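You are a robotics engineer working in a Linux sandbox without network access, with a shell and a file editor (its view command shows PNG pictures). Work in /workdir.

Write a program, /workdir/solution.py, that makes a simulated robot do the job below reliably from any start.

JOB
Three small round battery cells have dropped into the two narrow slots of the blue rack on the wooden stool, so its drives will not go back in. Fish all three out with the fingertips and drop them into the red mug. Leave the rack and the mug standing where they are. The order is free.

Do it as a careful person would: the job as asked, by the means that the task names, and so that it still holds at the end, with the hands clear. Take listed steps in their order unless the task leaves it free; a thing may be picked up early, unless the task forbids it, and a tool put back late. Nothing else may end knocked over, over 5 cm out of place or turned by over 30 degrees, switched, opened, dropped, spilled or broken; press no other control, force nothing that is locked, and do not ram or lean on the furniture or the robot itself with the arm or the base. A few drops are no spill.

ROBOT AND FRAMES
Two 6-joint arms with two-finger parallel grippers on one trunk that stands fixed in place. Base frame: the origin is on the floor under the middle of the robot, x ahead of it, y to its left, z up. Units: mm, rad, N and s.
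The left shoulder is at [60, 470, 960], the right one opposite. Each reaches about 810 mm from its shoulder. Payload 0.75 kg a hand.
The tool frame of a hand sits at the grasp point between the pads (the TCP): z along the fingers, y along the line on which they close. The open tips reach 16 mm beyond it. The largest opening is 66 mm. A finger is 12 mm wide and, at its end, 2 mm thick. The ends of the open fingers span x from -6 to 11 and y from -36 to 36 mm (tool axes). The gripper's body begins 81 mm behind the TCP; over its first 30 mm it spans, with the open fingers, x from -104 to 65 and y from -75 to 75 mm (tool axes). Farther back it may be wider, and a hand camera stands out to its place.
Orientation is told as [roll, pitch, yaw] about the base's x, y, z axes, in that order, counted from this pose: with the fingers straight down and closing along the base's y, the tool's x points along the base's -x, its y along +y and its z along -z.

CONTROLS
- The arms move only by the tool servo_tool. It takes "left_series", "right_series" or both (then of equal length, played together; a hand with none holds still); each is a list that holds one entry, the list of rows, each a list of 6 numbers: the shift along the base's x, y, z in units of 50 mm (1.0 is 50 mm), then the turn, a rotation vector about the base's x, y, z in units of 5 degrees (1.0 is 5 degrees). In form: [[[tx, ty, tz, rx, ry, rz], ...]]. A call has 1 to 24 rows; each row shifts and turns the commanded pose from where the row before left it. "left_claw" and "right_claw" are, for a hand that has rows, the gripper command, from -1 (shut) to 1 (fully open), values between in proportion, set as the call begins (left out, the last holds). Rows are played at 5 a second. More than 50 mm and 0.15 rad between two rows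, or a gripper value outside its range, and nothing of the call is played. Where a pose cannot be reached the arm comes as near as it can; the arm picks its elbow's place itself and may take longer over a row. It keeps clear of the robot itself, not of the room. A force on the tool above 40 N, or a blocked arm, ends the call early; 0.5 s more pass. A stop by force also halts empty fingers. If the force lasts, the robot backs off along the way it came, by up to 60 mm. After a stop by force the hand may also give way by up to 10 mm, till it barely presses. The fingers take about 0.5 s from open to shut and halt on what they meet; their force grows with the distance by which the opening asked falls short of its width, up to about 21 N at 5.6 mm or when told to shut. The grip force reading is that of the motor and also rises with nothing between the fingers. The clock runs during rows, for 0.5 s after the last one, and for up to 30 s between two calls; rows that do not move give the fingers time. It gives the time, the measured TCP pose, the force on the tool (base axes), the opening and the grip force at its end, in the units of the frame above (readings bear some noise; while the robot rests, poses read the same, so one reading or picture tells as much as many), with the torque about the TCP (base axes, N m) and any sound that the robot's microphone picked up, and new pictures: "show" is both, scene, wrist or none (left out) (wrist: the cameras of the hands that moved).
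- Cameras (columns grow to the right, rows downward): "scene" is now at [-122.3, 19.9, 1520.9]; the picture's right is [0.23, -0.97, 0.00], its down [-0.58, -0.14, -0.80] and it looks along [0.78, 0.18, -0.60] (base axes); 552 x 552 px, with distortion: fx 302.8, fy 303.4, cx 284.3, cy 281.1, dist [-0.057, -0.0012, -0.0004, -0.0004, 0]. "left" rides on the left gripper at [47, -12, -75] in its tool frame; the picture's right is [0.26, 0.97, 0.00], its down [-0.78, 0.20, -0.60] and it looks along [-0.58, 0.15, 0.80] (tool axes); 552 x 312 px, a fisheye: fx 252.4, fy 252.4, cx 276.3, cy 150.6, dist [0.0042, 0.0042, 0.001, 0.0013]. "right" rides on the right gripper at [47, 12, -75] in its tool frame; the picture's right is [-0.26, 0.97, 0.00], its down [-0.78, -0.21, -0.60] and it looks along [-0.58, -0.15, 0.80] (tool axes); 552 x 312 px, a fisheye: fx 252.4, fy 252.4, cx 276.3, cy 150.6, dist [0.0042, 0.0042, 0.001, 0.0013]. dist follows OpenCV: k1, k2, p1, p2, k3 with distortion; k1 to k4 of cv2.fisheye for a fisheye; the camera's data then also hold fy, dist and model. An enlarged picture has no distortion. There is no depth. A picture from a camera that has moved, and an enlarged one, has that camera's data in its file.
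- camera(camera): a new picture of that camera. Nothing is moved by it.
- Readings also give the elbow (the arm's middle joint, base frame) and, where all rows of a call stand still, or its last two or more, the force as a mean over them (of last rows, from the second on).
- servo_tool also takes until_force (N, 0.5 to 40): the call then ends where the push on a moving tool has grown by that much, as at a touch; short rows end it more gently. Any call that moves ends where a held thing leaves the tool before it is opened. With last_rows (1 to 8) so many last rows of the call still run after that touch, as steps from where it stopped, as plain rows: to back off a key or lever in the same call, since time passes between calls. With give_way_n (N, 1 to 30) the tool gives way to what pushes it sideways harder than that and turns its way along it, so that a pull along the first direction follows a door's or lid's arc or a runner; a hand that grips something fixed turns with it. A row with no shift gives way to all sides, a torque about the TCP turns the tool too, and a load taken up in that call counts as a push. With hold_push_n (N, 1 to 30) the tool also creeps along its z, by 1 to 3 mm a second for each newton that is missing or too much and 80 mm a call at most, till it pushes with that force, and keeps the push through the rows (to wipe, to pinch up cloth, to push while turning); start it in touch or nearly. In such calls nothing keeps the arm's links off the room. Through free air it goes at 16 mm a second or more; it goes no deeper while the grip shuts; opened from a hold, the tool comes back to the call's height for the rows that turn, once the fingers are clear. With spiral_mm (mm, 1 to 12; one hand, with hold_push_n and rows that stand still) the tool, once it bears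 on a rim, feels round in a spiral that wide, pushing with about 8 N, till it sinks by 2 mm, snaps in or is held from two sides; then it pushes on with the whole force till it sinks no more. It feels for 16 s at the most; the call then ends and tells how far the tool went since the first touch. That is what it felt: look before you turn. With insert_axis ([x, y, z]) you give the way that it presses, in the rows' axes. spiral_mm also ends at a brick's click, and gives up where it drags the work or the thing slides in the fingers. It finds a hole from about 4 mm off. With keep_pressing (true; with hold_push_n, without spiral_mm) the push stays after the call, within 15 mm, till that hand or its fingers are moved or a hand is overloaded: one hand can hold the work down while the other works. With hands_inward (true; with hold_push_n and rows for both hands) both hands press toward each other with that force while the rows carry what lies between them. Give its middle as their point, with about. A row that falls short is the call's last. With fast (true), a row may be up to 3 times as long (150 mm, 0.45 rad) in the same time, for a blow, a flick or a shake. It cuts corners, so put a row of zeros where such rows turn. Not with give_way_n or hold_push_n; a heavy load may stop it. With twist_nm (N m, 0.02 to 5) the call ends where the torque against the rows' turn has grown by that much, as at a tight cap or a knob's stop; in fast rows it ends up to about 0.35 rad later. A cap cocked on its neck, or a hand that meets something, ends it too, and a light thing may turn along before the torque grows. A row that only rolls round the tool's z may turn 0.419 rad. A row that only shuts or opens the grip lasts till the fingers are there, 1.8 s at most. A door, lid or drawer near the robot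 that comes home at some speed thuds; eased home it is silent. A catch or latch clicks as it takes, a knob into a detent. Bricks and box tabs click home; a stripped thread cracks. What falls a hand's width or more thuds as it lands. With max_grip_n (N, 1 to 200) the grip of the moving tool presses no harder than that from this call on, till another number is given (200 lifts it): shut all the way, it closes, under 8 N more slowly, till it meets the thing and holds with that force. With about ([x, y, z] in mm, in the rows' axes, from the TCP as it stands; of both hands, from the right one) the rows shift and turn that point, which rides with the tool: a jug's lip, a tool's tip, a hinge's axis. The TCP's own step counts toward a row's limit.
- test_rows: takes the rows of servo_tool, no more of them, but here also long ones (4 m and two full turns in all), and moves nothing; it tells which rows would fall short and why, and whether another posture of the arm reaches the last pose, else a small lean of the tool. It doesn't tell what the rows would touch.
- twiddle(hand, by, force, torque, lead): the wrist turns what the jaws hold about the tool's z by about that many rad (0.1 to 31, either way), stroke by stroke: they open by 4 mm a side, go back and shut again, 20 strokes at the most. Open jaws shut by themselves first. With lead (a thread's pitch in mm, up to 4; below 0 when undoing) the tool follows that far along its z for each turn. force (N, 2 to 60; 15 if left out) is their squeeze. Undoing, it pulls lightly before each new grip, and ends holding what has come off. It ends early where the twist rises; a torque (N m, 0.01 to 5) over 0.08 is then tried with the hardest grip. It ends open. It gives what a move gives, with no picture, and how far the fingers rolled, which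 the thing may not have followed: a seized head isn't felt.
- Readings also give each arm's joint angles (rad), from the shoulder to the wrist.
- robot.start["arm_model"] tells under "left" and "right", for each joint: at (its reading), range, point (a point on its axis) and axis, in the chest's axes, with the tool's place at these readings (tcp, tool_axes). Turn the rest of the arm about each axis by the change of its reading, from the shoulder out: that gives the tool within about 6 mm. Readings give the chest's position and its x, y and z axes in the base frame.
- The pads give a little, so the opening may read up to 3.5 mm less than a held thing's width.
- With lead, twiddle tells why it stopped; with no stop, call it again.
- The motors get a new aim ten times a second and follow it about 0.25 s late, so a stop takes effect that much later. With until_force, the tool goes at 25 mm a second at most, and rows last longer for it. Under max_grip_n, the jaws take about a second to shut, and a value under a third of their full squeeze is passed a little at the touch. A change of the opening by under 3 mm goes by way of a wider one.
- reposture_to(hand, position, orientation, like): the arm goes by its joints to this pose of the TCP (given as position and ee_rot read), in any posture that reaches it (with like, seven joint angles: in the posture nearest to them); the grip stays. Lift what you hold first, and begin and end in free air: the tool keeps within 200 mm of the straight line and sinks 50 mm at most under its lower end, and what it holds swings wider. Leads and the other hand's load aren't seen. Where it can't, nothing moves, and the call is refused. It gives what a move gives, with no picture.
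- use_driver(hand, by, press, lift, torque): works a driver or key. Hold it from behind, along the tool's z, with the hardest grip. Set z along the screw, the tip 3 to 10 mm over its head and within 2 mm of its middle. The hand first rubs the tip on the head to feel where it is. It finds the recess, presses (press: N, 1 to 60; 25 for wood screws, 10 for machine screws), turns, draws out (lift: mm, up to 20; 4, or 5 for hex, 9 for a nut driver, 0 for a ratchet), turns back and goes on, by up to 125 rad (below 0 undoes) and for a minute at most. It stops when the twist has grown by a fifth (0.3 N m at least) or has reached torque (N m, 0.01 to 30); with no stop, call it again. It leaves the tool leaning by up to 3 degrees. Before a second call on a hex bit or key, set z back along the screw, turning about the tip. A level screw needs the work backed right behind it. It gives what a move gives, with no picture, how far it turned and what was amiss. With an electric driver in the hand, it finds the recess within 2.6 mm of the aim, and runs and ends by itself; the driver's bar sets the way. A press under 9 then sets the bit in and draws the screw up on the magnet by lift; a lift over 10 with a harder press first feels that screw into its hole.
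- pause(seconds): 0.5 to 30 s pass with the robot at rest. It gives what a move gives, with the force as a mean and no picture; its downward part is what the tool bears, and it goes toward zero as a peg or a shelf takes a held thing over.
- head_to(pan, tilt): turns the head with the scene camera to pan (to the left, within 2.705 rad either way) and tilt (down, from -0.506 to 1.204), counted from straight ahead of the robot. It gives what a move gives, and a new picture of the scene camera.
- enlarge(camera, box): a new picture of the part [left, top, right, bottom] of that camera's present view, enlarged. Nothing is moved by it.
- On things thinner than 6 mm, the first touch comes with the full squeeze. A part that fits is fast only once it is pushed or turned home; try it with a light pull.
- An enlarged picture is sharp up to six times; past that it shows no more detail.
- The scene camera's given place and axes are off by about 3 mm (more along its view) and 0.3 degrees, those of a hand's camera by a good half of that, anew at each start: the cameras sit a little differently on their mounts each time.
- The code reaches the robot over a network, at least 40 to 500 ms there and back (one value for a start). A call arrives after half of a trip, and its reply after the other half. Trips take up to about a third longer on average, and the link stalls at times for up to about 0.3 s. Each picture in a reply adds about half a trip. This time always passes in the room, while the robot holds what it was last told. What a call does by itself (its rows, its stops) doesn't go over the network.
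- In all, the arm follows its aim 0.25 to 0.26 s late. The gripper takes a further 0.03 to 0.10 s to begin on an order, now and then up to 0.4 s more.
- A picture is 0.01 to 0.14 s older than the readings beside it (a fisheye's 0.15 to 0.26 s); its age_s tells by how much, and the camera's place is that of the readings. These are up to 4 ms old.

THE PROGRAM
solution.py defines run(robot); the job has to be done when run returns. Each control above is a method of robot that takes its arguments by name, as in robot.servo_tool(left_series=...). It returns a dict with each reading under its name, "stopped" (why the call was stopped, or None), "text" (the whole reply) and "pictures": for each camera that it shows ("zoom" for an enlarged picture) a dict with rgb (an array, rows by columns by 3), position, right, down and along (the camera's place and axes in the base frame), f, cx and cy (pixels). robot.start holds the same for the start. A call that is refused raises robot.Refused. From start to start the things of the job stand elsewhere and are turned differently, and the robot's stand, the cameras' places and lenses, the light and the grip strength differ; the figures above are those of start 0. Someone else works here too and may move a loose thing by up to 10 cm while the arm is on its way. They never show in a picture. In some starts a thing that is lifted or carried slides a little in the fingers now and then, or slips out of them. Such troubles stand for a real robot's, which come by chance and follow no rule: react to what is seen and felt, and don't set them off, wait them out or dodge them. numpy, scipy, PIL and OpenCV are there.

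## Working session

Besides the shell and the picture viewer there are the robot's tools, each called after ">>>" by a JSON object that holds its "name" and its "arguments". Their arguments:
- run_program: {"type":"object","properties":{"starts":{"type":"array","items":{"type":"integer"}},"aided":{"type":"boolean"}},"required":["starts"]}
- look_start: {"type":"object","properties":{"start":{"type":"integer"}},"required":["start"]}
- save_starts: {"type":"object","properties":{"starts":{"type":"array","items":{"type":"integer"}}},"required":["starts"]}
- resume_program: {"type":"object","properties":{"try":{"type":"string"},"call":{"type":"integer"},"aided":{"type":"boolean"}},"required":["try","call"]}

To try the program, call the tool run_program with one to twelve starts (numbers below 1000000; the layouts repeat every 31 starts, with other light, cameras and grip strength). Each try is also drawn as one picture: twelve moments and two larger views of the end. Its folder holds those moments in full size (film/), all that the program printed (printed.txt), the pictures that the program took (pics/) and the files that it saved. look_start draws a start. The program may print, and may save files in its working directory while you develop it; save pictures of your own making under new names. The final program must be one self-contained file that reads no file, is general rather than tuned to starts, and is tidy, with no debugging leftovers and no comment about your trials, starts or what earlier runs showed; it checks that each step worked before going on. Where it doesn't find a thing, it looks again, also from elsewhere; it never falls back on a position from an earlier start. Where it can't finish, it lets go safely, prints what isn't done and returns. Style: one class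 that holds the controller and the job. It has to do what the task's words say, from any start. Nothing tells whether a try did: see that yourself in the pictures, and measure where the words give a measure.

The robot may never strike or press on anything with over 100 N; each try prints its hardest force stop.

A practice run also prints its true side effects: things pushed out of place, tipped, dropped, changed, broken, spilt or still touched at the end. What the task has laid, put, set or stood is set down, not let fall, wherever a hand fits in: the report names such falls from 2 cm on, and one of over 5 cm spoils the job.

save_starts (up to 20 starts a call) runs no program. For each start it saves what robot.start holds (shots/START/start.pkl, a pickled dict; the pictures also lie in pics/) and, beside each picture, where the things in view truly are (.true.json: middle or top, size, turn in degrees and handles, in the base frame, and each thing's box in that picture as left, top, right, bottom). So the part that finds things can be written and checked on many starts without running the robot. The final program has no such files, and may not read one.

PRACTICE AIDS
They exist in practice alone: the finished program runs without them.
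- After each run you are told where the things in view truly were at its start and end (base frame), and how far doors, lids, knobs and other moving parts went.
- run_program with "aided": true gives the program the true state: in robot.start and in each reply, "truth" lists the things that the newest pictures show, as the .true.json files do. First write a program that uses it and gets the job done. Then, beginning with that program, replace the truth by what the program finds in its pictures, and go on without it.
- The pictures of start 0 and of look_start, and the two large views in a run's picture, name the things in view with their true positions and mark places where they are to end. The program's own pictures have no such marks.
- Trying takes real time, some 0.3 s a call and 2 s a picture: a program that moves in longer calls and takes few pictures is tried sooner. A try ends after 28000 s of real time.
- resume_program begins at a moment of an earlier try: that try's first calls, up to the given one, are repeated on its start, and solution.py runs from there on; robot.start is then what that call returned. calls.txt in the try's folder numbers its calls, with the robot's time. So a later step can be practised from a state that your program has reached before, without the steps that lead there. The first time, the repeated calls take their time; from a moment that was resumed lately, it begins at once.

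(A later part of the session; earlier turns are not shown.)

View /tmp/a.png

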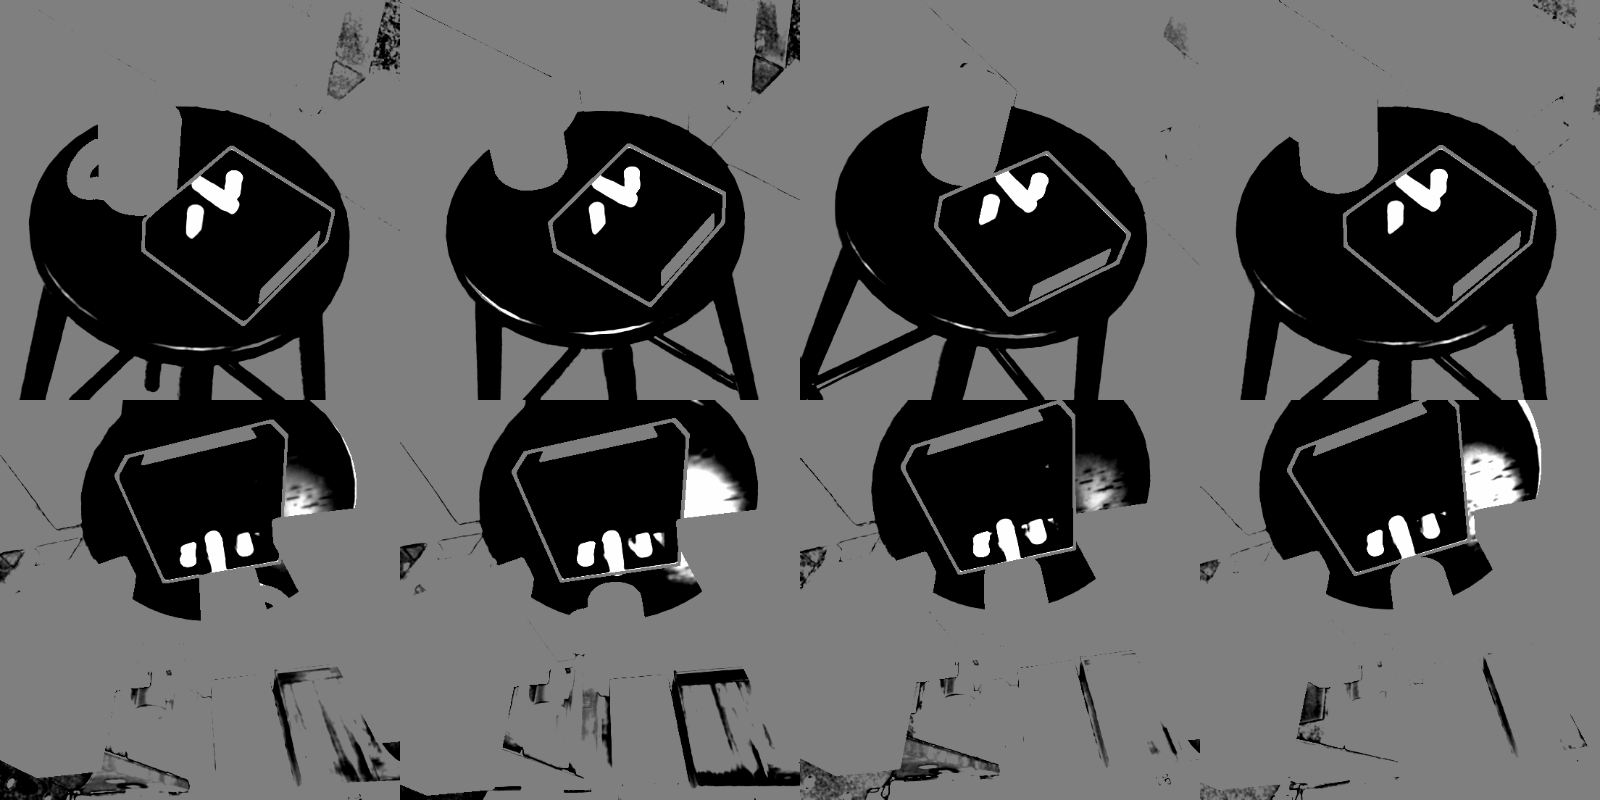

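```bash
cd /workdir && wc -l main.py hook.py && sed -n 1,400p main.py
```

```text
  937 main.py
   59 hook.py
  996 total
"""Fish three cells out of the blue rack and drop them into the red mug.

The rack's outline is fitted in every picture and serves as the ruler: it tells
where the cells and the mug are, and where the hand truly is. Units are mm, rad
and s; a pose is a 4 x 4 matrix in the base frame.
"""
from itertools import product
from types import SimpleNamespace

import cv2
import numpy as np
from scipy.spatial.transform import Rotation

# The rack's frame lies in the middle of its underside, x along the slots.
RACK_HALF = np.array([67.5, 62.5, 22.5])
RACK_TOP = 45.0
RACK_ROUNDING = 4.2
SLOT_HALF = np.array([53.35, 15.35])
SLOT_Y = 30.0
SLOT_FLOOR = 6.0
MUG_RADIUS = 39.0
MUG_HEIGHT = 95.0
MUG_WALL = 4.0
CELL_RADIUS = 7.0
CELL_HALF = 24.5
CELL_COUNT = 3

FULL_GAP = 66.0
TIP = np.array([1.9, 0.0, 16.0])    # midway between the fingertips, tool frame
JOINTS = [0, 1, 3, 4, 5, 6]         # the six that move, of the seven readings
# Friction leaves a joint this far off its command after it rose / after it fell.
JOINT_LAG = np.array([[-2, 5, 1, 0, -1, 0], [3, 46, 13, 0, 3, 0]]) * 1e-3
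LEAST_ELBOW = 0.70                  # any straighter, and friction reads as a collision
LEAST_WRIST = 0.08                  # keeps the wrist off its singular posture
UP = np.array([0.0, 0.0, 1.0])


# ---------------------------------------------------------------- geometry

def unit(v):
    return v / (np.linalg.norm(v, axis=-1, keepdims=True) + 1e-12)


def pose_of(rotation=np.eye(3), position=(0, 0, 0)):
    pose = np.eye(4)
    pose[:3, :3], pose[:3, 3] = rotation, position
    return pose


def turn(vector):
    return cv2.Rodrigues(np.asarray(vector, float))[0]


def shifted(pose, by):
    return pose_of(pose[:3, :3], pose[:3, 3] + by)


def nudged(pose, step):
    """The pose shifted by step[:3] and turned by step[3:] about its origin."""
    return pose_of(turn(step[3:]) @ pose[:3, :3], pose[:3, 3] + step[:3])


def step_between(start, goal):
    rotation = Rotation.from_matrix(goal[:3, :3] @ start[:3, :3].T)
    return np.r_[goal[:3, 3] - start[:3, 3], rotation.as_rotvec()]


def to_world(pose, points):
    return points @ pose[:3, :3].T + pose[:3, 3]


def to_local(pose, points):
    return (points - pose[:3, 3]) @ pose[:3, :3]


def heading(azimuth):
    return np.stack([np.cos(azimuth), np.sin(azimuth), np.zeros_like(azimuth)], -1)


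def leaning(azimuth, lean):
    """Tool axes with the fingers leaning from straight down toward an azimuth."""
    return turn(UP * azimuth) @ turn([0, np.pi - lean, 0])


def tips_at(rotation, point):
    return pose_of(rotation, point - rotation @ TIP)


def box_distance(excess):
    """Signed distance of points that exceed a box's half sizes by so much."""
    return np.linalg.norm(np.maximum(excess, 0), axis=-1) + np.minimum(excess.max(-1), 0)


# ------------------------------------------------------------------ shapes

def rack_distance(points):
    """Signed distance from the rack, in its frame."""
    x, y, z = np.moveaxis(points, -1, 0)
    block = box_distance(np.abs(points - UP * RACK_HALF) - RACK_HALF)
    to_wall = np.minimum(SLOT_HALF[0] - np.abs(x), SLOT_HALF[1] - np.abs(np.abs(y) - SLOT_Y))
    in_slot = np.minimum(np.hypot(to_wall, np.maximum(z - RACK_TOP, 0)), z - SLOT_FLOOR)
    return np.where(to_wall > 0, in_slot, np.maximum(block, to_wall))


def handle_points():
    angle = np.linspace(-1.4, 1.4, 11)
    return np.c_[43 + 29 * np.cos(angle), 0 * angle, 52 + 28 * np.sin(angle)]


def mug_distance(points):
    """Signed distance from the mug's wall and handle, in its frame (x to the handle)."""
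    x, y, z = np.moveaxis(points, -1, 0)
    across = np.abs(np.hypot(x, y) - MUG_RADIUS + MUG_WALL / 2) - MUG_WALL / 2
    wall = box_distance(np.stack([across, z - MUG_HEIGHT], -1))
    ring = np.maximum(np.hypot(x - 43, z - 52) - 34, MUG_RADIUS - x)
    return np.minimum(wall, box_distance(np.stack([ring, np.abs(y) - 8], -1)))


def cell_distance(cell, points):
    offset = points - cell.centre
    along = offset @ cell.axis
    across = np.linalg.norm(offset - along[..., None] * cell.axis, axis=-1)
    return box_distance(np.stack([across - CELL_RADIUS, np.abs(along) - CELL_HALF], -1))


def cell_points(centre, axis):
    """Points on the side of a cell."""
    first = unit(np.cross(axis, [0.3, 0.9, 0.1]))
    ring = heading(np.arange(8) * np.pi / 4)[:, :2] @ [first, np.cross(axis, first)]
    spine = centre + np.outer(np.linspace(-CELL_HALF, CELL_HALF, 5), axis)
    return (spine[:, None] + CELL_RADIUS * ring).reshape(-1, 3)


def finger_point(gap, side, back, across, outward):
    """A point of a wedge-shaped finger; across (x) and outward (y) run from 0 to 1."""
    x = -3.0 - 0.345 * back + across * (9.8 + 0.545 * back)
    y = gap / 2 + 0.095 * back + outward * (2.0 + 0.345 * back)
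    return np.array([x, side * y, TIP[2] - back])


def finger_points(gap, side):
    stations = product((0, 3, 6, 10, 14, 19, 25, 32, 42, 55), (0, 0.5, 1), (0, 1))
    wedge = [finger_point(gap, side, *station) for station in stations]
    root = [[x, side * (gap / 2 + y), -52] for x in (-29, 31) for y in (7, 18, 29)]
    return np.vstack([wedge, root])


def hand_points(gap):
    """Points on both fingers, their rail, the camera and the bracket opposite it."""
    rail = list(product((-25, 25), np.linspace(-75, 75, 7), (-74,)))
    camera = list(product((47, 68), (-21, 0, 21), (-75, -98)))
    bracket = list(product((-104, -65), (-25, 0, 25), (-81, -111)))
    return np.vstack([finger_points(gap, -1), finger_points(gap, 1), rail, camera, bracket])


# An outline lists (point, tangent, outward normal, kind of edge) as seen from eye.

def rack_outline(eye):
    axes, outline = np.eye(3), []
    for y, sign, (a, count) in product((-SLOT_Y, SLOT_Y), (-1, 1), ((0, 16), (1, 8))):
        middle = np.array([0, y, RACK_TOP]) + sign * SLOT_HALF[1 - a] * axes[1 - a]
        for t in np.linspace(3 - SLOT_HALF[a], SLOT_HALF[a] - 3, count):
            outline.append((middle + t * axes[a], axes[a], -sign * axes[1 - a], "slot"))
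    core = np.diag(RACK_HALF - RACK_ROUNDING)
    for a, first, second in product(range(3), (-1, 1), (-1, 1)):
        b, c = (a + 1) % 3, (a + 2) % 3
        middle = UP * RACK_HALF + first * core[b] + second * core[c]
        normal = unit(np.cross(axes[a], middle - eye))
        normal *= np.sign(normal[b] * first)
        if normal[c] * second > 0:
            for t in np.linspace(-0.9, 0.9, 14 if a < 2 else 5):
                outline.append((middle + t * core[a] + RACK_ROUNDING * normal, axes[a], normal, "blue"))
    return outline


def mug_outline(eye):
    facing = np.arctan2(eye[1], eye[0])
    spread = np.arccos(min(MUG_RADIUS / np.hypot(eye[0], eye[1]), 0.95))
    outline = []
    for out, z in product(heading(facing + np.array([-spread, spread])), np.linspace(14, 88, 14)):
        outline.append((MUG_RADIUS * out + z * UP, UP, out, "red"))
    for out in heading(facing + spread * np.linspace(-0.85, 0.85, 20)):
        rim = (MUG_RADIUS - 1.5) * out + (MUG_HEIGHT - 0.5) * UP
        outline.append((rim, np.cross(UP, out), UP, "red"))
    return outline


def finger_outline(gap):
    outline = []
    for side in (-1, 1):
        inward = np.array([0.0, -side, 0.0])
        edges = (((0, 0.1, 0), (0, 0.9, 0), inward), ((2, 0, 0), (25, 0, 0), inward),
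                 ((2, 1, 1), (25, 1, 1), np.array([1.0, 0.0, 0.0])))
        for first, last, normal in edges:
            start, end = finger_point(gap, side, *first), finger_point(gap, side, *last)
            outline += [(p, unit(end - start), normal, "dark") for p in np.linspace(start, end, 10)]
    return outline


# ---------------------------------------------------------------- pictures

def make_view(picture):
    """A picture with its camera and the colour measures that tell things apart."""
    rgb = cv2.GaussianBlur(picture["rgb"].astype(np.float32), (0, 0), 1.0)
    r, g, b = cv2.split(rgb)
    axes = np.c_[picture["right"], picture["down"], picture["along"]]
    return SimpleNamespace(
        pose=pose_of(Rotation.from_matrix(axes).as_matrix(), picture["position"]),
        f=picture["f"], centre=np.array([picture["cx"], picture["cy"]]), rgb=rgb,
        blue=(b - np.maximum(r, g)) / (rgb.max(2) + 10),
        red=(r - np.maximum(g, b)) / (rgb.max(2) + 10),
        usable=np.ones(r.shape, np.float32))


def project(view, points):
    local = to_local(view.pose, points)
    return view.f * local[..., :2] / np.maximum(local[..., 2:], 1.0) + view.centre


def rays_through(view, pixels):
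    plane = (pixels - view.centre) / view.f
    return unit(plane @ view.pose[:3, :2].T + view.pose[:3, 2])


def sample(image, pixels):
    """Bilinear values at a 2-D array of pixels; zero outside the picture."""
    parts = np.array_split(pixels.astype(np.float32), 1 + len(pixels) // 30000)
    return np.concatenate([cv2.remap(image, part, None, cv2.INTER_LINEAR) for part in parts])


def hull_mask(view, points, margin):
    hull = cv2.convexHull(np.clip(project(view, points), -9000, 9000).astype(np.int32))
    mask = cv2.fillConvexPoly(np.zeros(view.usable.shape, np.uint8), hull, 1)
    return cv2.polylines(mask, [hull], True, 1, 2 * margin) > 0


def find_edges(view, pixels, normals, kinds, reach):
    """Look along each normal for its kind of edge; gives offsets and which were found."""
    steps = np.arange(-reach - 3, reach + 4.0)
    lines = pixels[:, None] + normals[:, None] * steps[:, None]
    rgb, blue, red, usable = (sample(x, lines) for x in (view.rgb, view.blue, view.red, view.usable))
    light = np.sqrt(rgb.mean(2))
    inner, outer = np.s_[:, :-6], np.s_[:, 6:]
    measures = {
        "slot": (2 * light, (blue[inner] > 0.08) & (blue[outer] > 0.12)),
        "blue": ((rgb[..., 2] - rgb[..., 0]) / 8, (blue[inner] > 0.08) & (blue[outer] < 0.03)),
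        "red": ((rgb[..., 0] - 1.3 * rgb[..., 1]) / 8, (red[inner] > 0.42) & (red[outer] < 0.45)),
        "dark": (-2.5 * light, (light[inner] < 11) & (red[inner] < 0.4)),
    }
    strength = np.zeros((len(pixels), len(steps) - 6))
    for kind, (value, plausible) in measures.items():
        rows = kinds == kind
        strength[rows] = ((value[:, 2:-4] - value[:, 4:-2]) * plausible)[rows]
    strength *= (usable[inner] > 0.99) & (usable[outer] > 0.99)
    steps = steps[3:-3]
    favour = np.sqrt(np.maximum(strength, 0)) * np.exp(-0.3 * (steps / reach) ** 2)
    best = np.clip(favour.argmax(1), 1, len(steps) - 2)
    before, peak, after = (strength[np.arange(len(best)), best + k] for k in (-1, 0, 1))
    fraction = (after - before) / np.maximum(4 * peak - 2 * before - 2 * after, 1e-6)
    return steps[best] + np.clip(fraction, -1, 1), peak > 1


def fit_outline(view, outline, pose, spread, reaches, tolerance=1.2):
    """Move a shape, by about `spread` per axis, until its outline lies on the picture's edges.

    Gives the pose, the share of the visible outline that fits and that count of points.
    """
    spread, change = np.asarray(spread, float), np.zeros(6)
    for reach in reaches:
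        now = nudged(pose, change * spread)
        points, tangents, outward, kinds = map(np.array, zip(*outline(to_local(now, view.pose[:3, 3]))))
        pixels = project(view, to_world(now, points))
        along = project(view, to_world(now, points + tangents)) - pixels
        away = project(view, to_world(now, points + outward)) - pixels
        normals = unit(along[:, ::-1] * [1, -1])
        normals *= np.sign((away * normals).sum(1))[:, None]
        offsets, found = find_edges(view, pixels, normals, kinds, reach)

        def misses(at):
            moved = project(view, to_world(nudged(pose, at * spread), points)) - pixels
            return ((moved * normals).sum(1) - offsets)[found]

        scale = reach / 6
        for _ in range(6):
            miss = misses(change)
            slope = np.array([misses(change + 1e-3 * e) - miss for e in np.eye(6)]) * 1e3
            weighted = slope / (scale ** 2 + miss ** 2)
            change = change - np.linalg.solve(weighted @ slope.T + np.eye(6), weighted @ miss + change)
    count = int((np.abs(misses(change)) < tolerance).sum())
    visible = (sample(view.usable, pixels[None]) > 0.99).sum()
    return nudged(pose, change * spread), count / max(visible, 1), count


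def cast_on_rack(eye, rays):
    """For rays in the rack's frame: how far they go, and masks for top, slot and side."""
    rays = np.where(np.abs(rays) < 1e-9, -1e-9, rays)
    low, high = ((UP * RACK_HALF + sign * RACK_HALF - eye) / rays for sign in (-1, 1))
    entry = np.minimum(low, high).max(-1)
    hit = (entry > 0) & (entry < np.maximum(low, high).min(-1))
    x, y, z = np.moveaxis(eye + entry[..., None] * rays, -1, 0)
    flat = RACK_HALF - RACK_ROUNDING / 2
    top = hit & (z > RACK_TOP - 0.01) & (np.abs(x) < flat[0]) & (np.abs(y) < flat[1])
    slot = top & (np.abs(x) < SLOT_HALF[0]) & (np.abs(np.abs(y) - SLOT_Y) < SLOT_HALF[1])
    far_walls = np.stack([np.sign(rays[..., 0]) * SLOT_HALF[0],
                          np.sign(rays[..., 1]) * SLOT_HALF[1] + np.sign(y) * SLOT_Y,
                          np.full(x.shape, SLOT_FLOOR)], -1)
    depth = np.where(hit, entry, eye[2] / np.maximum(-rays[..., 2], 1e-3))
    depth = np.where(slot, ((far_walls - eye) / rays).min(-1), depth)
    return depth.astype(np.float32), top & ~slot, slot, hit & ~top


def cell_support(view, centres, axes, rows):
    """For trial cells: the area (mm2) that looks like a cell less what does not, and the area seen."""
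    toward = unit(view.pose[:3, 3] - centres)
    cosine = (toward * axes).sum(1, keepdims=True)
    across = unit(np.cross(axes, toward))
    basis = np.stack([axes * np.where(cosine < 0, -1, 1), across, np.cross(across, axes)], 1)
    columns = rows // 2
    u, v = (x.ravel() for x in np.meshgrid((2 * np.arange(rows) + 1) / rows - 1,
                                           (2 * np.arange(columns) + 1) / columns - 1))
    side = np.c_[u * CELL_HALF, v * CELL_RADIUS, np.sqrt(1 - v * v) * CELL_RADIUS]
    index = np.arange(len(side) // 4)
    disc = heading(2.4 * index)[:, :2] * np.sqrt((index + 0.5) / len(index))[:, None]
    cap = np.c_[np.full(len(index), CELL_HALF), CELL_RADIUS * disc]
    areas = np.hstack([
        np.sqrt(np.maximum(1 - cosine ** 2, 0)) * np.full(len(side), 4 * CELL_HALF * CELL_RADIUS / len(side)),
        np.abs(cosine) * np.full(len(cap), np.pi * CELL_RADIUS ** 2 / len(cap))])
    points = centres[:, None] + np.vstack([side, cap]) @ basis
    pixels = project(view, points)
    ahead = sample(view.depth, pixels) - np.linalg.norm(points - view.pose[:3, 3], axis=-1)
    support = areas * np.clip(1 + ahead / 2, 0, 1) * sample(view.foreign, pixels)
    return support.sum(1), np.abs(support).sum(1)


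def resting_cells(level, states):
    """Centres and axes of cells whose lowest point is at level; a state is x, y, tilt, azimuth."""
    x, y, tilt, azimuth = states.T
    z = level + CELL_HALF * np.abs(np.cos(tilt)) + CELL_RADIUS * np.abs(np.sin(tilt))
    return np.c_[x, y, z], heading(azimuth) * np.sin(tilt)[:, None] + np.outer(np.cos(tilt), UP)


class CellJob:
    """The controller of both arms, and the job."""

    def __init__(self, robot):
        self.robot = robot
        self.reading = robot.start
        self.scene = robot.start["pictures"]["scene"]
        self.arms = [self.make_arm(name) for name in ("right", "left")]
        self.rack = self.mug = self.seat = None
        self.cells = []
        self.delivered = 0

    # ------------------------------------------------------------ kinematics

    def make_arm(self, name):
        model = self.reading["arm_model"][name]
        chest = pose_of(np.transpose(self.reading["chest axes"]), self.reading["chest position"])
        tool_axes = Rotation.from_matrix(chest[:3, :3] @ np.transpose(model["tool_axes"])).as_matrix()
        arm = SimpleNamespace(
            name=name, zero=np.array(model["at"])[JOINTS], limits=np.array(model["range"])[JOINTS],
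            pivots=to_world(chest, np.array(model["point"])[JOINTS]),
            axes=unit(np.array(model["axis"])[JOINTS] @ chest[:3, :3].T),
            tool=pose_of(tool_axes, to_world(chest, np.array(model["tcp"]))),
            lag=JOINT_LAG.copy(), command=None, in_step=False,
            # How the true arm differs from the read one: six joint offsets and a shift.
            bias=np.zeros(9), doubt=np.diag([0.015, 0.02, 0.03, 0.04, 0.04, 0.03, 4, 4, 4]) ** 2)
        camera = make_view(self.reading["pictures"][name]).pose
        arm.mount = np.linalg.inv(arm.tool) @ camera
        return arm

    @staticmethod
    def forward(arm, joints):
        """The tool's pose and its Jacobian at these joint angles."""
        link, axes, pivots = np.eye(4), [], []
        for axis, pivot, angle in zip(arm.axes, arm.pivots, joints - arm.zero):
            axes.append(link[:3, :3] @ axis)
            pivots.append(to_world(link, pivot))
            rotation = turn(axis * angle)
            link = link @ pose_of(rotation, pivot - rotation @ pivot)
        pose = link @ arm.tool
        return pose, np.hstack([np.cross(axes, pose[:3, 3] - pivots), axes]).T

    def joints(self, arm):
        """The joint readings, sharpened by the finer reading of the tool's position."""
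        joints = np.array(self.reading[arm.name + "_joint angles"])[JOINTS]
        pose, jacobian = self.forward(arm, joints)
        return joints + np.linalg.pinv(jacobian[:3]) @ (self.reading[arm.name + "_position"] - pose[:3, 3])

    def pose(self, arm):
        """Where the tool truly is, as far as the pictures have told."""
        return shifted(self.forward(arm, self.joints(arm) + arm.bias[:6])[0], arm.bias[6:])

    def gap(self, arm):
        return self.reading[arm.name + "_finger_gap"]

    def solve(self, arm, goal, near=None):
        """Joint readings that put the true tool at goal, or None if it is out of reach."""
        if near is None:
            near = np.array([self.azimuth(arm, goal[:3, 3]) * arm.axes[0, 2], 0.7, 1.2, 0, 0.8, 0])
```

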